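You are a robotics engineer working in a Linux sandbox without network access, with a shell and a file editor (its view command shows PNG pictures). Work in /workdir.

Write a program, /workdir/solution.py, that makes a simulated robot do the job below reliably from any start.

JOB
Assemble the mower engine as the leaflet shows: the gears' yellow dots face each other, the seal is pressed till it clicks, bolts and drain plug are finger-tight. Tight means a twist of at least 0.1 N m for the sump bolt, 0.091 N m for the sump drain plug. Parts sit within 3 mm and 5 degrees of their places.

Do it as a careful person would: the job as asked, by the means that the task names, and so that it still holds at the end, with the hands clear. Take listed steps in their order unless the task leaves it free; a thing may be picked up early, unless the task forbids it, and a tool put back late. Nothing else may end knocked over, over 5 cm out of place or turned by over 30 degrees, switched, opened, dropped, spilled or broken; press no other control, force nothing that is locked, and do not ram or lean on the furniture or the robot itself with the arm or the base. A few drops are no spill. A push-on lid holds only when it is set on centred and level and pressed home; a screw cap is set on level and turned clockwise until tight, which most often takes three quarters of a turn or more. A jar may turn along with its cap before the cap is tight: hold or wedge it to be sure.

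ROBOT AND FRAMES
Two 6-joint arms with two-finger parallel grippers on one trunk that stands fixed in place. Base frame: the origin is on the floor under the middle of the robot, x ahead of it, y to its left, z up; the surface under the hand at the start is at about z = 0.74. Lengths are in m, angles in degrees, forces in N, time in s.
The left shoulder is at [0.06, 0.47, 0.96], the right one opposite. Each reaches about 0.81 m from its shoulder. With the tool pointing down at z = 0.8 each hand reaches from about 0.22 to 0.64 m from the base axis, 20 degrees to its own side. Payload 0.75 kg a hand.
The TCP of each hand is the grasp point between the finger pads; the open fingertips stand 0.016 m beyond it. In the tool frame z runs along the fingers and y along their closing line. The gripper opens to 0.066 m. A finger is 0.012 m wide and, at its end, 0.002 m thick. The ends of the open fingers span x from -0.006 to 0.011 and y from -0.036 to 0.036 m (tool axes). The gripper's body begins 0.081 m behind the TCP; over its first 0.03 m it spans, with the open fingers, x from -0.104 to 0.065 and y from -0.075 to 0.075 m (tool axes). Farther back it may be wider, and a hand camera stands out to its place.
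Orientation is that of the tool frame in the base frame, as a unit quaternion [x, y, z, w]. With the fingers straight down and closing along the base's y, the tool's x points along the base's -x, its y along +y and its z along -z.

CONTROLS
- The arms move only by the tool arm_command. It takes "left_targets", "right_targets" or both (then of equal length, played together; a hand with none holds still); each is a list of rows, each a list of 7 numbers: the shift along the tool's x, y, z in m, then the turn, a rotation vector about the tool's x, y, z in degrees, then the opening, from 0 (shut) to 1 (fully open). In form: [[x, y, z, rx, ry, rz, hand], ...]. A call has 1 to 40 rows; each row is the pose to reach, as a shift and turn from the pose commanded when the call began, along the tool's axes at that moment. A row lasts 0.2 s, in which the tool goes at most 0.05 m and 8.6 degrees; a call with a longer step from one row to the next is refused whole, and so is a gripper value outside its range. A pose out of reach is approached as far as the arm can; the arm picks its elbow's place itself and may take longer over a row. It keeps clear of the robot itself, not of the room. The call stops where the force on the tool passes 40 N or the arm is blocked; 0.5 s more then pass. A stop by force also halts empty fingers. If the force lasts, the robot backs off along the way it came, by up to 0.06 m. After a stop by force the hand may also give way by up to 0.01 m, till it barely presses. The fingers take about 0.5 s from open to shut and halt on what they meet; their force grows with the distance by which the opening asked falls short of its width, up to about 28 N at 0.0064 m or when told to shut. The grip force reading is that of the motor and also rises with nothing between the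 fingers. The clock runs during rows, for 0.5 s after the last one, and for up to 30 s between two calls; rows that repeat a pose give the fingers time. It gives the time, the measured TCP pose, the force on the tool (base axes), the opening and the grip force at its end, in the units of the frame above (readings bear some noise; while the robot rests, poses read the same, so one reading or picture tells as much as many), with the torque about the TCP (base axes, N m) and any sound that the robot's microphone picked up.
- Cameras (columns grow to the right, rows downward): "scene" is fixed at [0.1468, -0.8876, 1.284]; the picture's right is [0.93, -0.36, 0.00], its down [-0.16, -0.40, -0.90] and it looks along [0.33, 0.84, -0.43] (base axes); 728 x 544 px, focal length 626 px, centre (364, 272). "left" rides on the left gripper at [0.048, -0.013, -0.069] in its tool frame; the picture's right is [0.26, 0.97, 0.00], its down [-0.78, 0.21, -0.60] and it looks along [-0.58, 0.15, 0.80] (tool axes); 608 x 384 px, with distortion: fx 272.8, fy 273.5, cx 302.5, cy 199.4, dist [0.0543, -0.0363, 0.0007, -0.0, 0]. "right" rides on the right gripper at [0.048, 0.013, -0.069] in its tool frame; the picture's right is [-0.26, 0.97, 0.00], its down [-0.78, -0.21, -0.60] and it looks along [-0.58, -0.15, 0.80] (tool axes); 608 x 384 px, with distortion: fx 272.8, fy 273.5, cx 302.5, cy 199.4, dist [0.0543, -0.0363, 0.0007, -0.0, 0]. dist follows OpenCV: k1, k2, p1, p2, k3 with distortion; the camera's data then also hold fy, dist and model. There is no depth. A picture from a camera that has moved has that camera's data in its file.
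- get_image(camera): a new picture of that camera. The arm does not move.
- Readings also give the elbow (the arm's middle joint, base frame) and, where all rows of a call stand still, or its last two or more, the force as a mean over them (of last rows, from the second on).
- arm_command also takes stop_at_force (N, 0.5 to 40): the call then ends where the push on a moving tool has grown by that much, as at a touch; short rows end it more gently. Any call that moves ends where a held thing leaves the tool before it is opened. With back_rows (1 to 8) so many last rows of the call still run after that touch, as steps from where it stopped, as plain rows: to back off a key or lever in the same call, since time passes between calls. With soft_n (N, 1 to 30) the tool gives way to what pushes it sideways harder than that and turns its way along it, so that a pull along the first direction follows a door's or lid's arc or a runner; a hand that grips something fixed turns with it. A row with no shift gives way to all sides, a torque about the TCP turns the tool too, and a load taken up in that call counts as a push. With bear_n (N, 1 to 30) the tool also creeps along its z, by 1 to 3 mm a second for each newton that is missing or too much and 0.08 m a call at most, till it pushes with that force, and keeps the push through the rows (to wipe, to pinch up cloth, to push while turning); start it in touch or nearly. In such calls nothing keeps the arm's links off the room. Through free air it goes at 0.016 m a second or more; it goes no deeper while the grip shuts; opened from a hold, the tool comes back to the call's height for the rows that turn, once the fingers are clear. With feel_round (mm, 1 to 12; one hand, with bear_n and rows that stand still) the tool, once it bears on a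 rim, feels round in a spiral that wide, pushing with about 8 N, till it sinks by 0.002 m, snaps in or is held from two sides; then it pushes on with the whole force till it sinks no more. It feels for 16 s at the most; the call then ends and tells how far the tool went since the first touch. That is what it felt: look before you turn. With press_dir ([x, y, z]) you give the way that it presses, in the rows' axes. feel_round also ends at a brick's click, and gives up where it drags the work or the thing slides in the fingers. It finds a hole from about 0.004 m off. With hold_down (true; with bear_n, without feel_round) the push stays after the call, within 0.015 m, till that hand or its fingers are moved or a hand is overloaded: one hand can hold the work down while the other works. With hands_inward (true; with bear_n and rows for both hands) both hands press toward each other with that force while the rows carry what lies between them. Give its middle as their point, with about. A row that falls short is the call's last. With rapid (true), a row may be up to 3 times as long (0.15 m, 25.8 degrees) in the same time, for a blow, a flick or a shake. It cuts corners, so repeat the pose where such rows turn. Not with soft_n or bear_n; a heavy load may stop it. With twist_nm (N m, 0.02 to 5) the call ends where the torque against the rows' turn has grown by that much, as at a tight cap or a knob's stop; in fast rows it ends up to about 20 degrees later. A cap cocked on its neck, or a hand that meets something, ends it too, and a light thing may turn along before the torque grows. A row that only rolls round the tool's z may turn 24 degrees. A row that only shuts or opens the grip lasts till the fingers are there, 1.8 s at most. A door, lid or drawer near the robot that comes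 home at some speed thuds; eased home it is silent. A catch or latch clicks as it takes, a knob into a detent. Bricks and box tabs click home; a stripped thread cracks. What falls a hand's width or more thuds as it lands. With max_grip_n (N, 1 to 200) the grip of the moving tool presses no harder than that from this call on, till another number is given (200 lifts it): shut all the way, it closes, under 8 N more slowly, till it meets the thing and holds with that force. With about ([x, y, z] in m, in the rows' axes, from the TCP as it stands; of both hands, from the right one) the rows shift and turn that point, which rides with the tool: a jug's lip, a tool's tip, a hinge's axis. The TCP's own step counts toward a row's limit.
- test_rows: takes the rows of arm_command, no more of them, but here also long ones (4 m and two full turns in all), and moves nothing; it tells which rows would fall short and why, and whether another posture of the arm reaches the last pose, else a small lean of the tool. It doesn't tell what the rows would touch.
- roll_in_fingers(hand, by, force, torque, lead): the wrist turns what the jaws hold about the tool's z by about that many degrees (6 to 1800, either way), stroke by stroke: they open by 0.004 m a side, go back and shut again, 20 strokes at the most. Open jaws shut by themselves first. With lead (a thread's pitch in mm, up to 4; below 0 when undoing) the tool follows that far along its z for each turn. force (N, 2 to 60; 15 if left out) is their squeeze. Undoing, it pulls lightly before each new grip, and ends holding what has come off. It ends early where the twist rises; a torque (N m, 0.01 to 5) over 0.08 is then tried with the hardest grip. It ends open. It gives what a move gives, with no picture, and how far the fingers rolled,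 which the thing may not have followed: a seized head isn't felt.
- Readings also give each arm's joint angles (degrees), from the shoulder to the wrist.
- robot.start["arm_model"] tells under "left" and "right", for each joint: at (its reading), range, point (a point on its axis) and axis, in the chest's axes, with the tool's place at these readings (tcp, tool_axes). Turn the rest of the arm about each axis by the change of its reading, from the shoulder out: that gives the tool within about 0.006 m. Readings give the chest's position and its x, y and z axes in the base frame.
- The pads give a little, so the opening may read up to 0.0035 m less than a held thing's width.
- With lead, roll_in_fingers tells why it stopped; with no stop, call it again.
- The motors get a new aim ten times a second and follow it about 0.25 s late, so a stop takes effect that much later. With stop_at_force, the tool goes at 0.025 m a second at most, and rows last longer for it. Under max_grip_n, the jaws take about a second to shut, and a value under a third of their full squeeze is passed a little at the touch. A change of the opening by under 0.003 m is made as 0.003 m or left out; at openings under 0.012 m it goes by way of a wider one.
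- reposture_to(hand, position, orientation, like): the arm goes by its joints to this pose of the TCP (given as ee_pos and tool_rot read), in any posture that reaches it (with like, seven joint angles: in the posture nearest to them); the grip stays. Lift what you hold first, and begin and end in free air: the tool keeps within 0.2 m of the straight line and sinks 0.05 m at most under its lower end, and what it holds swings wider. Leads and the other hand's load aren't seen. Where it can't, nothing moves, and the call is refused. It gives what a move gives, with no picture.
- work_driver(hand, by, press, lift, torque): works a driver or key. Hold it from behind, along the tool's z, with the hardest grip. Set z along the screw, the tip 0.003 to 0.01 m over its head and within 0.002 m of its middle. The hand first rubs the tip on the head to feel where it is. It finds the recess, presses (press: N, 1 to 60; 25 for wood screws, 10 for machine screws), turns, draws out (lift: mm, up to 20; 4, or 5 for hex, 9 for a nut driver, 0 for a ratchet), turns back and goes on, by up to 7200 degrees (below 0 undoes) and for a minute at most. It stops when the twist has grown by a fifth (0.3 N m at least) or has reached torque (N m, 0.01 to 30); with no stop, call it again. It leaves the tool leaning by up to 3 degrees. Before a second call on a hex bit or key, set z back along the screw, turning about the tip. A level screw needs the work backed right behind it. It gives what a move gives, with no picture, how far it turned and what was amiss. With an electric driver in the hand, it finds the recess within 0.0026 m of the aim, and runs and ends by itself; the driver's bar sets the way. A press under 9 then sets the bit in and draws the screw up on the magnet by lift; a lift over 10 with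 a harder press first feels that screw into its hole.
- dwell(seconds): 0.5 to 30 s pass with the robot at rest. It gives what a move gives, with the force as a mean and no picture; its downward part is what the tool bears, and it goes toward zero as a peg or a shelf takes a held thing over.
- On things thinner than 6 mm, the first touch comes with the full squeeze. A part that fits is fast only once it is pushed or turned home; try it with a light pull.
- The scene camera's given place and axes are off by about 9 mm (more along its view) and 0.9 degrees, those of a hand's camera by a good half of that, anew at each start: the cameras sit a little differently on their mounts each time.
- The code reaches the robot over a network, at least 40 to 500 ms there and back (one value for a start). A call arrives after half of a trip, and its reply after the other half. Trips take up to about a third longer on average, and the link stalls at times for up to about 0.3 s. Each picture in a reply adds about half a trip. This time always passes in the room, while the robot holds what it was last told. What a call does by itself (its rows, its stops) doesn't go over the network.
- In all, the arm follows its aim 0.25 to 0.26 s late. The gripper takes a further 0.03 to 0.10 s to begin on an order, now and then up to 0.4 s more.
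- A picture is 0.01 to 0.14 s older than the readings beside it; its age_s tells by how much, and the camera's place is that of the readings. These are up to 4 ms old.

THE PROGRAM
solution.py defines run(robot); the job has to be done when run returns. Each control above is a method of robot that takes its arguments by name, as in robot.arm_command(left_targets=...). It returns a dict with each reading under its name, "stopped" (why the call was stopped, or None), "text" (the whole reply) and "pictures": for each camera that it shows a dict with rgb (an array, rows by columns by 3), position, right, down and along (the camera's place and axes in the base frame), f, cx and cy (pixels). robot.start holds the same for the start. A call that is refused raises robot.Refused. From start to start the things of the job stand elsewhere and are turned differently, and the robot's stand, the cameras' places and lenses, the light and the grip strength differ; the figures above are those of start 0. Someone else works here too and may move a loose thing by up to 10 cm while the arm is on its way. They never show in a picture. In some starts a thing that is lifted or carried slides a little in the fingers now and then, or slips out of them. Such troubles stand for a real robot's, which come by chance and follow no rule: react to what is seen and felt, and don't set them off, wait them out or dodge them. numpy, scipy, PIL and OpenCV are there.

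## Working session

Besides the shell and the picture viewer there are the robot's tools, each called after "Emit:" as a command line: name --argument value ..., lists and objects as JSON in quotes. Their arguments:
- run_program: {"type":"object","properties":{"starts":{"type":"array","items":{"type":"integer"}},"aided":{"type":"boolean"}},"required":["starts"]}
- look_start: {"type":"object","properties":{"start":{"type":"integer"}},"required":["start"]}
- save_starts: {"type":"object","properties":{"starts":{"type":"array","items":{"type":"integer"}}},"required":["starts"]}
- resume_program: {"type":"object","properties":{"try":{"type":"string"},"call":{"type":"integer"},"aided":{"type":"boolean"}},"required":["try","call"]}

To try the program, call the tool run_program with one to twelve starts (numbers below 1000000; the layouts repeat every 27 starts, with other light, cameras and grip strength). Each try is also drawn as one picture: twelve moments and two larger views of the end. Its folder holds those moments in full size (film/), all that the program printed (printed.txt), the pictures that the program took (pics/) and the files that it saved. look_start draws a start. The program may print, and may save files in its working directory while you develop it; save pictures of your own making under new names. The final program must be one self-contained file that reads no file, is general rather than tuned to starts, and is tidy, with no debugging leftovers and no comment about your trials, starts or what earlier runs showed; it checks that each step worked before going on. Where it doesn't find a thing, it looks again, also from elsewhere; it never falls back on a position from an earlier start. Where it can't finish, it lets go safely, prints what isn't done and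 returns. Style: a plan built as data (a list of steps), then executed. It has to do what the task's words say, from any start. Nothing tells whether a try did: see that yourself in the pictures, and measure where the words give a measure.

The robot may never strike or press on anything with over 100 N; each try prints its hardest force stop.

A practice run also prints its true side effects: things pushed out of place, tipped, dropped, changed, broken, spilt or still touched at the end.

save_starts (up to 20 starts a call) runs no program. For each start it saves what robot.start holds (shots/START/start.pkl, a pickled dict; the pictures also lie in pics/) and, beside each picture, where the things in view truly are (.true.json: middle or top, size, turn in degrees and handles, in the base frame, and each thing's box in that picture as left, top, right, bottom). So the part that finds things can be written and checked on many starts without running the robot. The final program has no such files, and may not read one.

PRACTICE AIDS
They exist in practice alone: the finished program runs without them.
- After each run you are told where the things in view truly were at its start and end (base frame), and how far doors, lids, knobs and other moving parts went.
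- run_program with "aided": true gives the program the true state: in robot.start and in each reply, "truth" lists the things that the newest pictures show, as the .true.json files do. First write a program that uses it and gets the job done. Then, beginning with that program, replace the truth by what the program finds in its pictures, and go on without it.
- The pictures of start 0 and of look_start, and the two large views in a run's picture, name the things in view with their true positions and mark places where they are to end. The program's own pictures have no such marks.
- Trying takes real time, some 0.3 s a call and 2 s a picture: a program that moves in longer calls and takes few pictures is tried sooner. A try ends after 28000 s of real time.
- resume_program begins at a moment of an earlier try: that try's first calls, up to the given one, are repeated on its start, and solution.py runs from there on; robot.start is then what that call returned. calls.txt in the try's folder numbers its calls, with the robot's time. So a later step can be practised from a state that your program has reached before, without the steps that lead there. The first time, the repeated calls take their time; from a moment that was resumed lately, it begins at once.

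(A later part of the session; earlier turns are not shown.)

```bash
cd /workdir; cat dev/src/e_shapes.py dev/src/f_fit.py
```

```text
# ---------------------------------------------------------------------------- shapes

def circle(radius, at=(0, 0), count=None, phase=0.0):
    a = phase + np.linspace(0, 2 * np.pi, count or int(max(16, 4 * radius)), endpoint=False)
    return np.c_[np.cos(a), np.sin(a)] * np.reshape(radius, (-1, 1)) + at


def box(x0, x1, y0, y1):
    return np.array([(x0, y0), (x1, y0), (x1, y1), (x0, y1)], float)


def teeth(count, pitch_radius, phase=0.0):
    a = (np.arange(count)[:, None] + phase + [-0.33, -0.11, 0.11, 0.33]).ravel() * 2 * np.pi / count
    return np.c_[np.cos(a), np.sin(a)] * (pitch_radius + np.tile([-1.7, 1.5, 1.5, -1.7], count))[:, None]


def belt(wheels, grown):
    """The outline of a belt round circles (x, y, radius), grown outward."""
    points = np.vstack([circle(r + grown, (x, y), 120) for x, y, r in wheels]).astype(np.float32)
    return cv2.convexHull(points)[:, 0].astype(float)


class Shape:
    """A solid as maps of its top and bottom, and the edges that show on it. It is drawn in millimetres."""

    CELL = 0.5

    def __init__(self, reach):
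        self.reach = reach
        steps = np.arange(-reach, reach + self.CELL / 2, self.CELL)
        self.grid = np.stack(np.meshgrid(steps, steps, indexing='ij'), -1).astype(np.float32)
        self.top = np.full(self.grid.shape[:2], -1e3, np.float32)
        self.bottom = -self.top
        self.edges, self.walls = np.zeros((0, 9)), np.zeros((0, 6))

    def covered(self, outline):
        mask = np.zeros(self.top.shape, np.uint8)
        cv2.fillPoly(mask, [np.round((outline[:, ::-1] + self.reach) / self.CELL * 16).astype(np.int32)], 1, shift=4)
        return mask > 0

    def line(self, outline, z, outward=0.0, upward=1.0):
        """An edge along a closed, anticlockwise outline."""
        sides = np.roll(outline, -1, 0) - outline
        ends = np.cumsum(norm(sides))
        count = int(np.clip(ends[-1] / 1.3, 14, 40 + ends[-1] / 3))
        way = (np.arange(count) + 0.5) * ends[-1] / count
        i = np.searchsorted(ends, way)
        along = unit(sides[i])
        points = outline[i] + sides[i] - along * (ends[i] - way)[:, None]
        one = np.ones(count)
        self.edges = np.vstack([self.edges, np.c_[points, z * one, along, 0 * one,
                                                  along[:, 1] * outward, -along[:, 0] * outward, upward * one]])
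        return self

    def lathe(self, profile, at=(0, 0), shown=True):
        """A turned piece. Its profile (radius, height) runs outward along the bottom, up and back in."""
        profile = np.array(profile, float)
        radius = norm(self.grid - at)
        sides = np.roll(profile, -1, 0) - profile
        normals = unit(sides)[:, ::-1] * [1, -1]
        for (r, z), (dr, dz), normal, before in zip(profile, sides, normals, np.roll(normals, 1, 0)):
            if dr:
                part = (radius - r) / dr
                within = (part >= 0) & (part <= 1)
                self.top[within] = np.maximum(self.top, z + part * dz)[within]
                self.bottom[within] = np.minimum(self.bottom, z + part * dz)[within]
            if shown and r and normal @ before < 0.9:
                self.line(circle(r, at, 90), z, *unit(normal + before))
            if shown and dz > 2.5 and normal[0] > 0.8:
                heights = (np.arange(int(dz / 1.3)) + 0.5) / int(dz / 1.3)
                self.walls = np.vstack([self.walls] + [(*at, r + t * dr, z + t * dz, *normal) for t in heights])
        return self

    def prism(self, outline, z0, z1, hollow=None, shown='top'):
        within = self.covered(outline)
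        if hollow is not None:
            within &= ~self.covered(hollow)
            self.line(hollow, z1, -0.7, 0.7)
        self.top[within], self.bottom[within] = np.maximum(self.top[within], z1), np.minimum(self.bottom[within], z0)
        if 'top' in shown:
            self.line(outline, z1, 0.7, 0.7)
        if 'foot' in shown:
            self.line(outline, z0, 0.9, 0.4)
        if 'corners' in shown:
            for corner, z in itertools.product(outline, np.arange(z0 + 1, z1, 1.5)):
                self.edges = np.vstack([self.edges, (*corner, z, *UP, *unit(corner - outline.mean(0)), 0)])
        return self

    def bore(self, radius, at, mouth, floor=-1e3):
        self.top[norm(self.grid - at) < radius] = floor
        return self.line(circle(radius, at, 90), mouth, -0.7, 0.7)

    def done(self):
        """Drops the edges that other pieces have buried."""
        points, outward = self.edges[:, :3], self.edges[:, 6:]
        beside = points + 0.9 * np.sign(norm(outward[:, :2]))[:, None] * unit(outward * [1, 1, 0]) - 0.4 * UP
        flush = (outward[:, 2] > 0) & (outward[:, 2] < 0.75) & (np.abs(self.heights(beside)[1] - points[:, 2]) < 0.05)
        concave = self.heights(points - 0.9 * outward * [1, 1, 0])[1] > points[:, 2] + 0.4
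        self.edges = self.edges[~(flush & ~concave) & ~self.holds(points + outward)]
        solid = self.top > self.bottom
        corners = np.vstack([np.c_[self.grid[solid], face[solid]] for face in (self.top, self.bottom)])
        self.low, self.high = corners.min(0) * MM, corners.max(0) * MM
        solid[1::2] = solid[:, 1::2] = False
        layers = np.linspace(1, 0, 2 if self.reach > 50 else int((self.high - self.low)[2] / (1.5 * MM)) + 2)
        self.cloud = np.vstack([np.c_[self.grid[solid], (self.bottom + t * (self.top - self.bottom))[solid]] for t in layers]) * MM
        flat = (solid & (cv2.morphologyEx(self.top, cv2.MORPH_GRADIENT, np.ones((5, 5))) < 1.5)).nonzero()
        self.faces = np.c_[self.grid[flat], self.top[flat]][::1 + len(flat[0]) // 200] * MM
        del self.grid
        return self

    def heights(self, points):
        i, j = (np.clip((points[..., k] + self.reach) / self.CELL + 0.5, 0, len(self.top) - 1).astype(int) for k in (0, 1))
        return self.bottom[i, j], self.top[i, j]

    def holds(self, points):
        bottom, top = self.heights(points)
        return (points[..., 2] > bottom) & (points[..., 2] < top)

    def blocks(self, points, eye):
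        """Which of these points the solid hides from the eye; all in metres, in its own frame."""
        way = unit(eye - points) + 1e-9
        near, far = (self.low - points) / way, (self.high - points) / way
        enter = np.maximum(np.minimum(near, far).max(1), 0)
        leave = np.minimum(np.maximum(near, far).min(1), norm(eye - points))
        hidden = leave > enter
        if hidden.any():
            count = int(np.clip((leave - enter).max() / (1.2 * MM), 4, 60))
            steps = enter[hidden, None] + (leave - enter)[hidden, None] * (np.arange(count) + 0.5) / count
            hidden[hidden] = self.holds((points[hidden, None] + way[hidden, None] * steps[..., None]) / MM).any(1)
        return hidden

    def outline(self, eye):
        """The edges and contours that the eye sees: points and directions, in metres."""
        centre, radius, z, out, up = self.walls[:, :2], *self.walls[:, 2:].T
        to_eye = eye[:2] / MM - centre
        cosine = (out * radius - up * (eye[2] / MM - z)) / (out * norm(to_eye) + 1e-9)
        edges = [self.edges]
        for side in (-1, 1):
            a = bearing(to_eye.T) + side * np.arccos(np.clip(cosine, -1, 1))
            u = np.c_[np.cos(a), np.sin(a)]
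            contour = np.c_[centre + u * radius[:, None], z, -u * up[:, None], out, u * out[:, None], up]
            edges.append(contour[np.abs(cosine) < 0.9])
        edges = np.vstack(edges)
        edges = edges[~self.blocks((edges[:, :3] + 0.6 * edges[:, 6:]) * MM, eye)]
        return edges[:, :3] * MM, edges[:, 3:6]


def tube(inner, outer, z0, z1):
    return [(inner, z0), (outer, z0), (outer, z1), (inner, z1)]


def hexagon(across_flats):
    return circle(across_flats / np.sqrt(3), count=6)


# The engine's frame stands on the bench under the crank, with x toward the cylinder.
CAM_AT, GOVERNOR_AT, PLUG_AT = (24.25, -53.3), (-37.1, -47.3), (-46.25, -19.45)
DOWELS_AT = [(6.8, 59.1), (-4.2, -99.8)]
BOLTS_AT = [(-46.1, 37.45), (60.8, -92.35), (52.85, 27.5), (-56.8, -79.15)]
WALL = [(0, 0, 55), (*CAM_AT, 49), (*GOVERNOR_AT, 32.5)]
RIM = 71.7


def flange(z0, z1, hollow, shown='top'):
    shape = Shape(165 if z0 else 112).prism(belt(WALL, 3.35), z0, z1, belt(WALL, -3.35) if hollow else None, shown)
    for at in DOWELS_AT + BOLTS_AT:
        shape.prism(circle(9.5, at, 60), z0, z1, shown=shown)
    return shape


def crankcase():
    shape = flange(16, RIM, True).prism(box(-93, 99, -127, 81), 0, 16, shown='').prism(belt(WALL, 0), 16, 20, shown='')
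    shape.prism(box(57, 156, -26, 26), 20, 66, shown='').prism(box(87, 154, -44, 44), 0, 71, shown='')
    shape.prism(belt([(-3, 0, 38), (22, 0, 18)], 0), 20, 58, shown='')
    shape.lathe([(0, 58), (15, 58), (15, 61.6), (11, 61.6), (11, 117.9), (9, 119.9), (9, 142.9), (6.9, 146), (0, 146)])
    shape.lathe(tube(7.15, 12.2, 20, 39), CAM_AT)
    shape.lathe([(0, 20), (8, 20), (8, 62.8), (3, 62.8), (3, 84.5), (2, 86.5), (0, 86.5)], GOVERNOR_AT)
    for at in DOWELS_AT + BOLTS_AT:
        shape.bore(5.2 if at in DOWELS_AT else 4.25, at, RIM, 58)
    return shape.done()


def gasket():
    shape = flange(0, 1.8, True)
    for at in DOWELS_AT + BOLTS_AT:
        shape.bore(5.6 if at in DOWELS_AT else 4.8, at, 1.8)
    return shape.done()


def cover():
    shape = flange(0, 24.7, False, 'top foot').lathe(tube(0, 10, 24.7, 32.6), CAM_AT).lathe(tube(0, 11.3, 24.7, 30.3), PLUG_AT)
    shape.lathe([(0, 24.7), (23, 24.7), (23, 40.2), (18.3, 40.2), (17.7, 34.5), (0, 34.5)])
    for at in BOLTS_AT:
        shape.bore(4.47, at, 24.7)
    return shape.bore(11.4, (0, 0), 34.5).bore(6.15, PLUG_AT, 30.3).done()


def camshaft():
    shape = Shape(43).lathe([(0, 0), (4.7, 0), (7, 3), (7, 14), (0, 14)]).lathe(tube(0, 9, 14, 37), shown=False)
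    shape.lathe(tube(0, 39, 37, 47), shown=False).line(teeth(52, 39, 0.5), 47).line(circle(3.3, (34, 0)), 47)
    shape.lathe([(0, 47), (10, 47), (10, 49.5), (7, 49.5), (7, 73), (4.7, 76), (0, 76)])
    for at in circle(24.5, count=4, phase=np.pi / 4):
        shape.bore(4.6, at, 47, 46)
    return shape.done()


def governor():
    shape = Shape(26).lathe(tube(3.2, 22.5, 0, 8), shown=False).line(teeth(30, 22.5), 8).lathe(tube(3.2, 6.3, 8, 10.6))
    return shape.prism(box(9, 18.5, -5, 5), 8, 19).prism(box(-18.5, -9, -5, 5), 8, 19).done()


def leaflet():
    shape = Shape(215).prism(box(0, 193, -210, 210), 0, 2)
    for x in range(8, 150, 4):
        within = shape.covered(box(x - 6, x + 4, -210, 210))
        shape.top[within] = x * 1.73
    return shape.done()


def rack():
    shape = Shape(132).prism(box(-37.5, 37.5, -128, 128), 0, 16).prism(box(5.5, 37.5, -33, 128), 16, 32).bore(7.5, (0, -94.5), 16, 5)
    for y in (5, 47, 89):
        shape.bore(5.7, (-20.5, y), 16, 5)
    for y in (-16, 26, 68, 110):
        shape.bore(4.5, (20, y), 32, 5)
    return shape.done()


def stand(length, span, height, plate):
    shape = Shape(length / 2 + 5).prism(box(-plate / 2, plate / 2, -span / 2, span / 2), 0, 3, shown='')
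    for y in (-span / 2, span / 2):
        shape.prism(box(-length / 2, length / 2, y - 3.5, y + 3.5), 0, height)
    return shape.done()


def shapes():
    return {
        'leaflet': leaflet(), 'rack': rack(), 'gasket stand': stand(170, 64, 13.3, 55), 'washer stand': stand(28.5, 26, 11, 28.5),
        'crankcase': crankcase(), 'gasket': gasket(), 'cover': cover(), 'camshaft': camshaft(), 'governor gear': governor(),
        'timing gear': Shape(23).lathe(tube(11.2, 19.5, 0, 14), shown=False).line(teeth(26, 19.5), 14)
                                .bore(11.2, (0, 0), 14).line(circle(2.7, (16.6, 0)), 14).done(),
        'sleeve': Shape(8).lathe([(3.2, 0), (5.9, 0), (6.05, 17), (0, 17), (0, 14), (3.2, 14)]).done(),
        'washer': Shape(19).lathe(tube(11.4, 17.85, 0, 1.8), shown=False).line(circle(11.4), 1.8).line(circle(17.85), 1.8).done(),
        'bearing': Shape(23).lathe(tube(11.15, 22, 0, 12)).line(circle(14.2), 12).line(circle(19.05), 12).done(),
        'dowel': Shape(7).lathe([(0, 0), (3.9, 0), (5, 1.5), (5, 18.5), (3.9, 20), (0, 20)]).done(),
        'seal': Shape(19).lathe([(11.3, 0), (17, 0), (17.9, 1), (17.9, 7.5), (17.5, 8), (12.5, 8), (11.3, 5)]).line(circle(14.25), 8).line(circle(16.25), 8).done(),
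        'pulley': Shape(29).lathe([(9.15, 0), (27, 0), (27, 2), (20, 11), (27, 18.5), (27, 20), (14, 20), (14, 22.9), (9.15, 22.9)]).done(),
        'plug': Shape(12).lathe([(0, 0), (4.5, 0), (6, 3), (6, 8.6), (10.3, 8.6), (10.3, 10.2), (0, 10.2)])
                         .prism(hexagon(16), 10.2, 19.8, shown='top corners foot').done(),
        'bolt': Shape(11).lathe([(0, 0), (2.7, 0), (4, 4), (4, 37), (8.5, 37), (8.5, 38.7), (0, 38.7)])
                         .prism(hexagon(13), 38.7, 49, shown='top corners').done(),
    }


SHAPES = shapes()


# ---------------------------------------------------------------------------- fitting shapes to pictures

class Thing:
    def __init__(self, kind, T, score=0.0):
        self.kind, self.shape, self.T, self.score = kind, SHAPES[kind], T, score

    def at(self, T):
        return Thing(self.kind, T)

    def points(self, count=300):
        return carry(self.T, self.shape.cloud[::(len(self.shape.cloud) // count) | 1])

    def holds(self, points):
        return self.shape.holds(carry(inverse(self.T), points) / MM)

    @property
    def middle(self):
        return carry(self.T, (self.shape.low + self.shape.high) / 2)

    @property
    def radius(self):
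        return norm(self.shape.high - self.shape.low) / 2

    def blocks(self, points, eye):
        back = inverse(self.T)
        return self.shape.blocks(carry(back, points), carry(back, eye))


def visible(points, view, others):
    seen = view.sees(view.project(points), 4) & ((points - view.eye) @ view.T[:3, 2] > 0.02)
    if seen.any():
        middle = points[seen].mean(0)
        way, spread = middle - view.eye, norm(points[seen] - middle).max()
        for other in others:
            nearest = view.eye + way * np.clip((other.middle - view.eye) @ way / (way @ way), 0, 1)
            if seen.any() and norm(nearest - other.middle) < other.radius + spread:
                seen[seen] = ~other.blocks(points[seen] + 1.2 * MM * unit(view.eye - points[seen]), view.eye)
    return seen


class Sighting:
    """The edges of a thing that one picture should show, and the picture's contrast around them."""

    BLEND = np.array([[0.33, 0.4, 0.27], [0.8, -0.8, 0], [0.3, 0.3, -0.6]], np.float32)

    def __init__(self, thing, view, others, reach):
        points, along = thing.shape.outline(carry(inverse(thing.T), view.eye))
        seen = visible(carry(thing.T, points), view, others)
        self.view, self.points, self.along, self.count = view, points[seen], along[seen], seen.sum()
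        self.pixel = (thing.middle - view.eye) @ view.T[:3, 2] / view.focal[0]
        if self.count:
            uv, pad = view.project(carry(thing.T, self.points)), min(reach / abs(self.pixel), 150) + 8
            self.corner = np.maximum(uv.min(0) - pad, 0).astype(int)
            right, bottom = (uv.max(0) + pad).astype(int)
            self.image = np.sqrt(view.rgb[self.corner[1]:bottom, self.corner[0]:right] + np.float32(6)) @ self.BLEND.T

    def lay(self, T):
        """The edges' pixels, their normals, and how the pixels follow a nudge of the thing."""
        points = carry(T, self.points)
        uv = self.view.project(points)
        slope = np.stack([self.view.project(points + 1e-5 * e) - uv for e in np.eye(3)], -1) * 1e5
        along = unit(np.einsum('nij,nj->ni', slope, self.along @ T[:3, :3].T))
        follow = np.concatenate([slope, np.cross((points - T[:3, 3])[:, None], slope)], 2)
        return uv - self.corner, along[:, ::-1] * [1, -1], follow

    def blur(self, sigma):
        smooth = cv2.GaussianBlur(self.image, (0, 0), sigma)
        du, dv = (cv2.Sobel(smooth, cv2.CV_32F, 1 - k, k, scale=np.hypot(sigma, 1) / 8) for k in (0, 1))
        self.tensor = np.stack([(du * du).sum(2), (du * dv).sum(2), (dv * dv).sum(2)], -1)

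    def answer(self, uv, normal):
        """From 0 to 1, how well the picture shows an edge with this normal at each pixel."""
        a, b, c = np.moveaxis(sample(self.tensor, uv), -1, 0)
        across = np.maximum(a * normal[..., 0] ** 2 + 2 * b * normal[..., 0] * normal[..., 1] + c * normal[..., 1] ** 2, 0)
        return across / (across + 4 * np.maximum(a + c - across, 0) + 0.04)

    def nearest_edges(self, uv, normal, reach):
        """How far along its normal each edge lies from one in the picture, and how clear that one is."""
        steps = np.arange(-reach - 1.5, reach + 1.6, 0.5)
        line = uv[:, None] + normal[:, None] * steps[:, None]
        profile = sum(sample(self.image, line + normal[:, None, ::-1] * [k, -k]) for k in (-0.8, 0, 0.8)) / 3
        strength, steps = norm(profile[:, 3:] - profile[:, :-3]), steps[:-3] + 0.75
        left, here, right = strength[:, :-2], strength[:, 1:-1], strength[:, 2:]
        clear = here ** 2 / (here ** 2 + 0.25) * (here >= left) * (here >= right)
        best = np.arange(len(uv)), (clear * np.sqrt(here) * np.exp(-(steps[1:-1] / reach) ** 2 * 1.5)).argmax(1)
        between = (right - left)[best] / np.maximum((2 * here - left - right)[best], 1e-6) / 4
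        return steps[1:-1][best[1]] + np.clip(between, -0.25, 0.25), clear[best]


def sightings(thing, views, others=(), reach=4 * MM, most=6):
    """The pictures that show a thing best."""
    def merit(view):
        return unit(view.eye - thing.middle)[2] - 4 * norm(view.eye - thing.middle)

    found, others = [], [o for o in others if o is not thing]
    for view in sorted(views, key=merit, reverse=True):
        if len(found) < most and visible(thing.points(24), view, ()).any():
            sighting = Sighting(thing, view, others, reach)
            found += [sighting] if sighting.count > 7 else []
    return found


def search(poses, sights, steps=np.zeros((1, 6)), grain=0.0):
    """Of these poses with each of these nudges, the one whose edges fall best on those in the pictures, and its score."""
    total, count = np.zeros((len(poses), len(steps))), 1e-9
    for s in sights:
        s.blur(max(0.6, 0.6 * grain / s.pixel))
        for scores, T in zip(total, poses):
            uv, normal, follow = (a[::1 + s.count // 150] for a in s.lay(T))
            scores += s.answer(uv + (follow @ steps.T).transpose(2, 0, 1), normal).mean(1) * min(s.count, 60)
        count += min(s.count, 60)
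    i, j = np.unravel_index(total.argmax(), total.shape)
    return nudged(poses[i], steps[j]), total[i, j] / count


def refine(T, sights, freedom, reaches=(3, 2, 1.5, 1.5)):
    """Draws a pose onto the pictures' edges. The rows of freedom are the nudges that are likely."""
    start, amount = T, np.zeros(len(freedom))
    for reach in reaches:
        rows, misses, weights = [np.zeros((0, len(freedom)))], [[]], [[]]
        for s in sights:
            uv, normal, follow = s.lay(T)
            miss, clear = s.nearest_edges(uv, normal, reach)
            rows.append(np.einsum('ni,nij->nj', normal, follow) @ freedom.T)
            misses.append(miss)
            weights.append(clear * min(1.0, (60 / s.count) ** 0.5))
        J, miss, clear = np.vstack(rows), np.concatenate(misses), np.concatenate(weights)
        step = np.zeros(len(freedom))
        for _ in range(4):
            w = 2 * clear / (1 + ((miss - J @ step) / (0.35 * reach)) ** 2) ** 1.5
            step = np.linalg.solve((J.T * w) @ J + np.eye(len(step)), (J.T * w) @ miss - amount)
        amount += step
        T = nudged(start, amount @ freedom)
    return T


def freedom(shift=(0, 0, 0), turn=(0, 0, 0), axes=np.eye(3), lever=(0, 0, 0)):
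    """Likely shifts (mm) and turns (degrees) along and about these axes, which meet a lever short of the origin."""
    rows = np.kron(np.eye(2), axes.T) * np.r_[np.multiply(shift, MM), np.multiply(turn, DEG)][:, None]
    rows[:, :3] += np.cross(rows[:, 3:], lever)
    return rows[rows.any(1)]


def lattice(reach, grain, rises=(0,)):
    """Level shifts within reach, at each of these rises."""
    steps = np.arange(-round(reach / grain), round(reach / grain) + 1) * grain
    return np.array([(x, y, z, 0, 0, 0) for x in steps for y in steps for z in rises if np.hypot(x, y) <= reach * 1.1])


class Fingertips:
    """The edges of the open fingers that stand out in their own camera's pictures."""

    def __init__(self, view):
        ends = np.array([corners[[[0, 1], [2, 5], [3, 7]]] for corners in finger_corners(view.width)]).reshape(-1, 2, 3)
        along = np.repeat(ends[:, 1] - ends[:, 0], 20, 0)
        self.edges = np.repeat(ends[:, 0], 20, 0) + along * np.tile(np.linspace(0.05, 0.8, 20), 6)[:, None], unit(along)
        self.T, self.middle, self.shape = view.tool, view.tool[:3, 3], self

    def outline(self, eye):
        return self.edges


def find_fingertips(arm, views):
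    """Places the fingers in front of their camera; they are what stays sharp in the mean of its pictures."""
    own = [v for v in views if v.arm is arm]
    mean = copy.copy(own[-1])
    mean.rgb, mean.hidden = sum(v.rgb.astype(np.float32) for v in own) / len(own), None
    sights = [Sighting(Fingertips(mean), mean, (), 6 * MM)]
    T, _ = search([mean.tool], sights, lattice(3.5 * MM, 0.5 * MM, np.arange(-3, 3.1, 0.5) * MM), 0.5 * MM)
    T = refine(T, sights, freedom((2, 2, 2), (0, 0, 0.1), T[:3, :3]))
    arm.tips = arm.tips @ inverse(mean.tool) @ T
    for v in own:
        arm.place(v)
```

```bash
cd /workdir; cat dev/src/g_find.py dev/src/h_room.py
```

```text
# ---------------------------------------------------------------------------- finding things

# Chromas against that of the bench, and how widely each strays.
GREY, BLUE, GREEN = (-0.24, -0.25, 0.13), (-0.85, -0.72, 0.4), (-0.7, 0.12, 0.3)
YELLOW, RED, WOODEN = (-0.05, 0.52, 0.2), (0.3, -0.2, 0.3), (-0.03, 0.08, 0.2)

# How a kind looks: its colour, how many times it repeats in a turn (0: round), the leans (degrees)
# at which it comes to rest, the score of its edges when it fits, and the radius (mm) of its dot.
Looks = namedtuple('Looks', 'colour repeats leans score dot', defaults=(0,))
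LOOKS = {
    'crankcase': Looks(GREY, 1, (0,), 0.78), 'leaflet': Looks(GREY, 1, (0,), 0.7), 'cover': Looks(GREY, 1, (0,), 0.78),
    'gasket': Looks(GREEN, 1, (0,), 0.83), 'camshaft': Looks(GREY, 1, (0, 49.5, 126), 0.55, 34),
    'pulley': Looks(YELLOW, 0, (0,), 0.79), 'bearing': Looks(RED, 0, (0,), 0.85), 'washer': Looks(YELLOW, 0, (0,), 0.88),
    'sleeve': Looks(BLUE, 0, (0, 90), 0.8), 'timing gear': Looks(GREY, 1, (0,), 0.55, 16.6), 'seal': Looks(GREY, 0, (0,), 0.86),
    'governor gear': Looks(GREY, 2, (0,), 0.45), 'plug': Looks(YELLOW, 6, (0, 104, 55), 0.58),
    'rack': Looks(WOODEN, 1, (0,), 0.85), 'gasket stand': Looks(WOODEN, 2, (0,), 0.75), 'washer stand': Looks(WOODEN, 2, (0,), 0.65),
    'bolt': Looks(GREY, 6, (82,), 0.58), 'dowel': Looks(GREY, 0, (0, 90), 0.65),
}
FIXTURES = ('crankcase', 'leaflet', 'rack', 'gasket stand', 'washer stand')
EVERYTHING = [*LOOKS, 'bolt', 'bolt', 'bolt', 'dowel']


def likeness(tint, colour):
    return np.exp(-((tint[..., 0] - colour[0]) ** 2 + (tint[..., 1] - colour[1]) ** 2) / (2 * colour[2] ** 2))


def set_on_bench(thing):
    """The thing, turned as it is, resting on the bench with its middle over the origin."""
    return thing.at(shifted(thing.T, [*-thing.middle[:2], BENCH - thing.points(3000)[:, 2].min()]))


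class Plan:
    """The bench from above, layer by layer: the level edges and the colours that the pictures agree on."""

    def __init__(self, views, corner, size):
        self.views, self.corner, self.shape = views, np.array(corner), np.round(np.divide(size, 2 * MM)).astype(int) * 2
        self.layers, self.open = {}, np.ones(self.shape, np.float32)

    def cells(self, points):
        return np.round((points[..., :2] - self.corner) / MM).astype(np.int32)

    def bench(self):
        """The corners of the bench's top."""
        wood = (cv2.blur(self.layer(0)[..., 2], (9, 9)) > -0.07) & np.any(self.layer(0) != 0, -1)
        _, patches, sizes, _ = cv2.connectedComponentsWithStats(cv2.morphologyEx(np.uint8(wood), cv2.MORPH_OPEN, np.ones((31, 31))))
        areas = np.r_[0, sizes[1:, cv2.CC_STAT_AREA]]
        cells = np.argwhere((areas > areas.max() / 5)[patches])
        return self.corner + cv2.boxPoints(cv2.minAreaRect(cells.astype(np.float32))) * MM

    def restrict(self, outline, inside):
        """From now on looks only well inside a convex outline, or well outside it."""
        mask = cv2.fillConvexPoly(np.zeros(self.shape, np.uint8), cv2.convexHull(self.cells(outline)[:, ::-1].copy()), 1)
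        self.open *= mask if inside else 1 - cv2.dilate(mask, np.ones((7, 7)))

    def layer(self, height, cell=1):
        """Edges as vectors of twice their angle, and tints, at this many millimetres."""
        if (height, cell) not in self.layers:
            self.layers[height, cell] = self.gather(height) if cell == 1 else \
                cv2.GaussianBlur(self.layer(height), (0, 0), 1.2)[::cell, ::cell] * np.float32([2, 2, 1, 1])
        return self.layers[height, cell]

    def gather(self, height):
        total = np.zeros((*self.shape, 5), np.float32)
        for view in self.views:
            over = view.eye[2] - BENCH - height * MM
            first, last = (np.clip((view.eye[:2] + k * over - self.corner) / MM, 0, self.shape).astype(int) for k in (-1.3, 1.3))
            if (last - first).min() < 8:
                continue
            corner = self.corner + first * MM
            top, valid = view.plan_view(corner, last - first, MM, BENCH + height * MM)
            smooth = cv2.GaussianBlur(np.sqrt(top + np.float32(6)) @ Sighting.BLEND.T, (0, 0), 0.7)
            dx, dy = (cv2.Sobel(smooth, cv2.CV_32F, k, 1 - k, scale=1 / 8) for k in (0, 1))
            xx, xy, yy = (np.einsum('ijk,ijk->ij', a, b) for a, b in ((dx, dx), (dx, dy), (dy, dy)))
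            x, y = (((corner[k] - view.eye[k] + np.arange((last - first)[k]) * MM) / over) ** 2 for k in (0, 1))
            weight = (valid / (1 + x[:, None] + y) ** 3 / over ** 2).astype(np.float32)
            share = weight / (xx + yy + 0.1)
            total[first[0]:last[0], first[1]:last[1]] += np.dstack(
                [(yy - xx) * share, -2 * xy * share, view.tint(top)[..., :2] * weight[..., None], weight])
        return total[..., :4] / (total[..., 4:] + 0.1)

    def match(self, thing, cell):
        """How well a thing's edges and colour fit with it over each cell instead of over the origin."""
        half = int(thing.radius / MM / cell) + 8

        def stamp(points, values):
            kernel = np.zeros((2 * half + 1,) * 2, np.float32)
            np.add.at(kernel, tuple(np.round(points[:, :2] / MM / cell).astype(int).T + half), values)
            return kernel

        def layer_of(points):
            return int(np.median(points[:, 2] - BENCH) / MM / 4 + 0.5) * 4

        points, along = thing.shape.outline(carry(inverse(thing.T), thing.middle + UP))
        points, along = carry(thing.T, points), along @ thing.T[:3, :3].T
        height = layer_of(points)
        near = np.abs(points[:, 2] - BENCH - height * MM) < 6 * MM
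        layer, angle = self.layer(height, cell), 2 * bearing(along[near].T)
        body = thing.points(20000)
        inside = (stamp(body[np.abs(body[:, 2] - BENCH - height * MM) < 10 * MM], 1) > 0).astype(np.float32)
        whole = (stamp(body, 1) > 0).astype(np.float32)
        around = cv2.dilate(whole, np.ones((3, 3)), iterations=5) - cv2.dilate(whole, np.ones((3, 3)))
        colour = LOOKS[thing.kind].colour
        terms = [(likeness(layer[..., 2:], colour) * (colour is not WOODEN), inside / inside.sum() - 0.8 * around / around.sum()),
                 (layer[..., 0], stamp(points[near], np.cos(angle) / len(angle))),
                 (layer[..., 1], stamp(points[near], np.sin(angle) / len(angle)))]
        mask = self.open[::cell, ::cell]
        return mask * sum(cv2.filter2D(image * mask, -1, kernel, borderType=cv2.BORDER_CONSTANT) for image, kernel in terms)

    def guesses(self, kind, tilt, known):
        """The likeliest poses of a kind at one lean, apart from where known things are."""
        looks, size = LOOKS[kind], Thing(kind, pose()).radius
        cell = 2 if size > 30 * MM else 1
        whole = 2 * np.pi / (1 if tilt else looks.repeats) if tilt or (looks.repeats and not looks.dot and size > 20 * MM) else 1e-3
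        trials = [set_on_bench(Thing(kind, pose(rotation=rot_z(turn) @ rot_y(tilt))))
                  for turn in np.arange(0, whole, np.clip(4 * MM / size, 2.5 * DEG, 15 * DEG))]
        best, which = -1.0, 0
        for i, trial in enumerate(trials):
            score = self.match(trial, cell)
            best, which = np.maximum(best, score), np.where(score > best, i, which)
        peaks = np.argwhere((best == cv2.dilate(best, np.ones((13, 13)))) & (best > 0.1))
        for peak in peaks[np.argsort(-best[tuple(peaks.T)])]:
            trial, place = trials[which[tuple(peak)]], self.corner + peak * cell * MM
            if overlap(trial.at(shifted(trial.T, [*place, 0 if kind in FIXTURES else 14 * MM])), known) < 0.3:
                yield trial.at(shifted(trial.T, [*place, 0]))


def overlap(thing, others):
    """The share of a thing that lies in others."""
    points = thing.points(150)
    inside = np.zeros(len(points), bool)
    for other in others:
        if other is not thing and norm(other.middle - thing.middle) < other.radius + thing.radius:
            inside |= other.holds(points)
    return inside.mean()


def tints(points, sights, others):
    """The mean tint at each of these points, and which of them are seen."""
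    total, count = np.zeros((len(points), 3)), np.zeros(len(points))
    for s in sights:
        seen = visible(points, s.view, others)
        total[seen] += s.view.tint(sample(s.view.rgb, s.view.project(points[seen])))
        count += seen
    return total / np.maximum(count, 1)[:, None], count > 0


def spun(T, angle):
    return T @ pose(rotation=rot_z(angle))


def face_dot(thing, sights, others):
    """Turns a gear's pose so that its dot lies on the yellow one."""
    turns = np.arange(0, 360, 2) * DEG
    ring = np.c_[circle(LOOKS[thing.kind].dot * MM, count=180), np.full(180, thing.shape.faces[:, 2].min() + MM)]
    tint, seen = tints(carry(thing.T, ring), sights, others)
    yellow = np.clip(tint[:, 1] - np.median(tint[seen, 1]) - 0.15, 0, None) * seen if seen.any() else 0 * turns
    peak = turns[(yellow + np.roll(yellow, 1) + np.roll(yellow, -1)).argmax()]
    near = wrap(turns - peak)
    weight = yellow * (np.abs(near) < 4.5 / LOOKS[thing.kind].dot)
    return spun(thing.T, peak + (weight @ near) / (weight.sum() + 1e-9)), yellow.max() > 0.1


def rate(thing, sights, others):
    """About 1 for a thing whose edges and colour the pictures show."""
    looks = LOOKS[thing.kind]
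    body = thing.shape.faces if lean(thing.T) < 0.3 else thing.shape.cloud[::len(thing.shape.cloud) // 150 | 1]
    tint, seen = tints(carry(thing.T, body) + 0.5 * MM * UP, sights, [o for o in others if o is not thing])
    colour = likeness(tint[seen], looks.colour).mean() if seen.any() else 0.0
    thing.parts = search([thing.T], sights)[1], colour  #dev
    return search([thing.T], sights)[1] / looks.score * min(1.0, 0.3 + colour / (0.7 if looks.colour is not RED else 0.5))


def fit(thing, views, others, reach=4 * MM, rises=(0,), respin=True):
    """The thing where the pictures show it, within reach of where it is thought to be."""
    looks, fitted = LOOKS[thing.kind], thing.at(thing.T)
    others = [o for o in others if o is not thing]
    lying, grain = lean(thing.T) > 20 * DEG, max(MM, reach / 5)
    sights = sightings(fitted, views, others, reach + max(rises) + thing.radius / 5)
    if not sights:
        return fitted
    poses = [fitted.T]
    if lying or (looks.repeats and not looks.dot and thing.radius > 20 * MM):
        poses = [turned(fitted.T, rot_z(k * grain / thing.radius), thing.middle) for k in range(-3, 4)]
    if respin and looks.dot:
        poses = [spun(T, k * 0.6 / looks.dot) for T in poses for k in range(-3, 5)][::3 if lying else 2]
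    fitted.T, _ = search(poses, sights, lattice(reach, grain, rises), grain)
    dotted = True
    for _ in range(2):
        if respin and looks.dot:
            fitted.T, dotted = face_dot(fitted, sights, others)
        elif respin and looks.repeats > 1 and looks.colour is not WOODEN:
            turns = np.arange(0, 360 / looks.repeats, 12) * DEG
            fitted.T, _ = search([spun(fitted.T, turn) for turn in turns], sights, lattice(MM, MM))
        sights = sightings(fitted, views, others)
        raised = len(sights) > 1 and (lying or fitted.T[2, 3] > BENCH + MM)
        likely = freedom((2, 2, 1.5 if raised else 0.2), (2, 2, 3) if raised else (0, 0, 3 * bool(looks.repeats)))
        if lying and looks.repeats:
            likely = np.vstack([likely, np.r_[0, 0, 0, fitted.T[:3, 2] * 4 * DEG]])
        fitted.T = refine(fitted.T, sights, likely)
    fitted.score = rate(fitted, sights, others) * (1.0 if dotted else 0.7)
    return fitted


def find(plan, kind, count, known):
    """The best fitting things of a kind, best first, that do not lie in known things or in each other."""
    size = Thing(kind, pose()).radius
    fits, found = [], []
    for tilt in LOOKS[kind].leans:
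        for guess in itertools.islice(plan.guesses(kind, tilt * DEG, known), count + (3 if size > 80 * MM else 7)):
            thing = fit(guess, plan.views, known)
            if kind not in FIXTURES and (thing.score < 0.93 or overlap(thing, known) > 0.1):
                fits.append(fit(guess, plan.views, known, rises=np.arange(0, 25, 2) * MM))
                fits[-1].score *= 0.95
            fits.append(thing)
            found = []
            for thing in sorted(fits, key=lambda t: -t.score):
                if overlap(thing, known + found) < 0.3 and all(norm(thing.middle - f.middle) > 8 * MM for f in found):
                    found.append(thing)
            if sum(thing.score > 0.85 for thing in found) >= count:
                return found
    return found


def find_all(views, kinds, known, bench=None, corner=(0.2, -0.7), size=(0.72, 1.4)):
    """Things of these kinds beside the known ones, and the bench's outline."""
    plan, found = Plan(views, corner, size), []
    bench = plan.bench() if bench is None else bench
    plan.restrict(bench + unit(bench - bench.mean(0)) * 12 * MM, inside=True)
    for kind in sorted(set(kinds), key=list(LOOKS).index):
        for leaflet in (thing for thing in known + found if thing.kind == 'leaflet'):
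            plan.restrict(leaflet.points(20000), inside=False)
        count = list(kinds).count(kind)
        fits = find(plan, kind, count, known + found)
        report(kind, count, fits)  #dev
        found += [thing for thing in fits[:count] if thing.score > (0.65 if kind in FIXTURES else 0.55)]
    return found, bench


# ---------------------------------------------------------------------------- room for the hand

def section(x0, x1, y0, y1, z, step, filled=False):
    """Points round a rectangle across the tool, or all over it; in millimetres."""
    xs, ys = (np.linspace(a, b, int((b - a) / step) + 2) for a, b in ((x0, x1), (y0, y1)))
    return [(x, y, z) for x in xs for y in ys if filled or x in (x0, x1) or y in (y0, y1)]


FINGER_SKIN = np.vstack([section(*(np.interp(-z, (-15.5, 45, 81), side) for side in
                                   ((-1.5, -23, -27), (9.5, 21, 21), (0, 5.5, 8), (2.3, 28, 28))), z, 3 + (15.5 - z) / 8)
                         for z in (15.5, 12.5, 9, 5, 0, -6, -13, -21, -30, -40, -51, -63, -75)]) * MM
BODY_SKIN = np.vstack([section(*sides, 14, filled=True) for sides in (
    (-20, 20, -78, 78, -79), (-38, 32, -78, 78, -92), (40, 58, -28, 28, -77), (67, 67, -28, 28, -88),
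    (-106, -60, -28, 28, -97), (-122, -122, -28, 28, -126))] + [section(-48, 48, -48, 48, z, 24) for z in (-140, -170, -200, -230)]) * MM


def hand_points(width):
    """Points on the hand at this opening, in the tool's frame."""
    finger = FINGER_SKIN + [0, width / 2, 0]
    return np.vstack([finger, finger * [1, -1, 1], BODY_SKIN])


class Relief:
    """The heights of the things on the bench, grown sideways by several margins."""

    CORNER, SIZE, MARGINS = np.array([0.1, -0.8]), (900, 1600), np.array([0, 1, 2, 3, 5, 8, 12])

    def __init__(self, things):
        heights = np.zeros(self.SIZE, np.float32)
        for thing in things:
            points = carry(thing.T, thing.shape.cloud)
            np.maximum.at(heights, self.cells(points), points[:, 2].astype(np.float32))
        heights = cv2.morphologyEx(heights, cv2.MORPH_CLOSE, np.ones((3, 3)))
        self.maps = np.dstack([cv2.dilate(heights, cv2.getStructuringElement(cv2.MORPH_ELLIPSE, (2 * m + 1,) * 2))
                               for m in self.MARGINS])

    def cells(self, points):
        return tuple(np.clip((points[..., k] - self.CORNER[k]) / MM + 0.5, 0, self.SIZE[k] - 1).astype(int) for k in (0, 1))

    def room(self, poses, points, upright, floor):
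        """For each pose of these points, how near they come to a thing; room above one counts upright times."""
        placed = (points @ np.swapaxes(poses[..., :3, :3], -1, -2) + poses[..., None, :3, 3]).astype(np.float32)
        over = np.maximum(placed[..., 2:] - self.maps[self.cells(placed)], 0)
        room = np.hypot(self.MARGINS.astype(np.float32) * MM, upright * over).min((-1, -2))
        return np.where(placed[..., 2].min(-1) > BENCH + floor, np.minimum(room, 12 * MM), 0)

    def free_spots(self, bench, radius):
        """Places in the middle of the bench that are open for this radius, the most open first."""
        free = np.zeros(self.SIZE, np.uint8)
        cv2.fillConvexPoly(free, cv2.convexHull(np.int32(self.cells(bench)[::-1]).T.copy()), 1)
        places = np.array(list(itertools.product(np.arange(0.26, 0.62, 0.01), np.arange(-0.42, 0.42, 0.01))))
        room = cv2.distanceTransform(free * (self.maps[..., 0] == 0), cv2.DIST_L2, 5)[self.cells(places)] * MM
        spots = []
        for i in np.argsort(-room)[:(room > radius).sum()]:
            if all(norm(places[i] - spot) > 35 * MM for spot in spots):
                spots.append(places[i])
        return spots


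# ---------------------------------------------------------------------------- grips

# How a kind is held: the width between the fingers, how far down its axis the fingertips go and its greatest
# width across the fingers' way (mm), and the tool's pitches to that axis. A kind's first hold seats it. The others,
# at a cost, only move it on the bench: the tool may be rolled, and the thing lie askew till the fingers shut.
Hold = namedtuple('Hold', 'width floor across pitches cost roll askew', defaults=(range(0, 41, 10), 0, 0, 0))
ANY_PITCH = range(0, 141, 10)
HOLDS = {
    'timing gear': [Hold(38, 4, 42)], 'camshaft': [Hold(14, 54, 14, range(0, 71, 10))], 'governor gear': [Hold(43, 1.5, 47)],
    'sleeve': [Hold(12, 9.5, 12, ANY_PITCH)], 'washer': [Hold(35, -0.5, 36)], 'bearing': [Hold(42, 3, 44)],
    'dowel': [Hold(10, 12, 10, ANY_PITCH)], 'gasket': [Hold(6.7, -1.5, 7)], 'cover': [Hold(46, 27, 46)],
    'plug': [Hold(16, 11.2, 18.5, ANY_PITCH)], 'seal': [Hold(35.8, 2.5, 36)], 'pulley': [Hold(52, 4, 54)],
    'bolt': [Hold(13, 39.7, 15, ANY_PITCH), Hold(49, 19.5, 50, (82, 90, 98), 3, 90),
             *(Hold(8, floor, 8 + abs(askew) / 3.5, range(30, 141, 6), (30 - floor) / 8 + (askew / 25) ** 2, 0, askew)
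               for floor in (22, 15, 8, 1) for askew in (0, 18, -18, 35, -35, 50, -50))],
}
BURDENS = {'camshaft': 0.45, 'cover': 0.45}
SQUEEZES = {'gasket': 4}
KEYED, THREADED = ('timing gear', 'camshaft', 'gasket', 'cover'), ('bolt', 'plug')


def awkwardness(arm, tools, rise, relief=None, width=OPEN):
    """The cost of each of these tool poses, to be come down to from this much higher with the fingers so wide."""
    cost = np.full(len(tools), np.inf)
    slant, skew = np.arccos(np.clip(-tools[:, 2, 2], -1, 1)), np.abs(tools[:, 2, 1])
    some = np.flatnonzero((slant < 56 * DEG) & (skew < 0.7))
    low, high = arm.rough_joints(tools[some]), arm.rough_joints(pose(UP * rise) @ tools[some])
    leeway = np.minimum(arm.chain.leeway(low), arm.chain.leeway(high))
    cost[some] = np.where((leeway > 1.5 * DEG) & (np.abs(low - high).max(-1) < 60 * DEG),
                          (np.maximum(15 * DEG - leeway, 0) / (7 * DEG)) ** 2, np.inf)
    if relief:
        some = np.isfinite(cost)
        room = relief.room(tools[some], hand_points(width), 3.0, -1.6 * MM - 5 * MM * skew[some])
        cost[some] += np.where(room > 0.5 * MM, 12 * np.exp(-room / (1.5 * MM)) + (12 * MM - room) / (30 * MM), np.inf)
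    return cost + (slant / (25 * DEG)) ** 2 + (skew / 0.2) ** 2


def grip_sites(kind):
    """Where and facing which way the fingers may take a kind."""
    if kind != 'gasket':
        return np.array([pose(rotation=rot_z(heading * DEG)) for heading in range(0, 360, 6 if kind == 'bolt' else 10)])
    band = Shape(1).line(belt(WALL, 0), 0).edges[::4]
    return np.array([pose(at * MM, rot_z(bearing(along * way))) for at, along in zip(band[:, :3], band[:, 3:5]) for way in (1, -1)
                     if norm(at[:2] - np.array(DOWELS_AT + BOLTS_AT)).min() > 23])


@functools.cache
def grips(kind, hold):
    """The tool's poses in the frame of a thing that it holds so, by pitch and site."""
    sites, table = grip_sites(kind), []
    for pitch in np.union1d(hold.pitches, np.negative(hold.pitches)) * DEG:
        axes = tool_axes(0, pitch)
        pad = np.array([4, 0, 15 - (3 - 5 * abs(np.cos(pitch)) if hold.cost else 4 * abs(np.sin(pitch)))])
        lowest = ((np.array([(-1, 0, 15), (9, 0, 15), (-4, 0, 7), (10.5, 0, 7)]) - pad) @ axes[2]).min()
        table.append(sites @ pose(UP * (hold.floor - lowest) * MM, axes @ rot_z((hold.roll + hold.askew) * DEG)) @ pose(-pad * MM))
    return np.array(table)


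def squared(grip, hold):
    """What becomes of a grip once the fingers have shut."""
    return turned(grip, rot(grip[:3, 2] * -hold.askew * DEG), carry(grip, [4 * MM, 0, 0]))


def grip_costs(arm, kind, hold, T, rise, relief=None, spare=3 * MM):
    table = grips(kind, hold)
    costs = awkwardness(arm, T @ table.reshape(-1, 4, 4), rise, relief, hold.across * MM + 2 * spare)
    return costs.reshape(table.shape[:2]) + hold.cost
```

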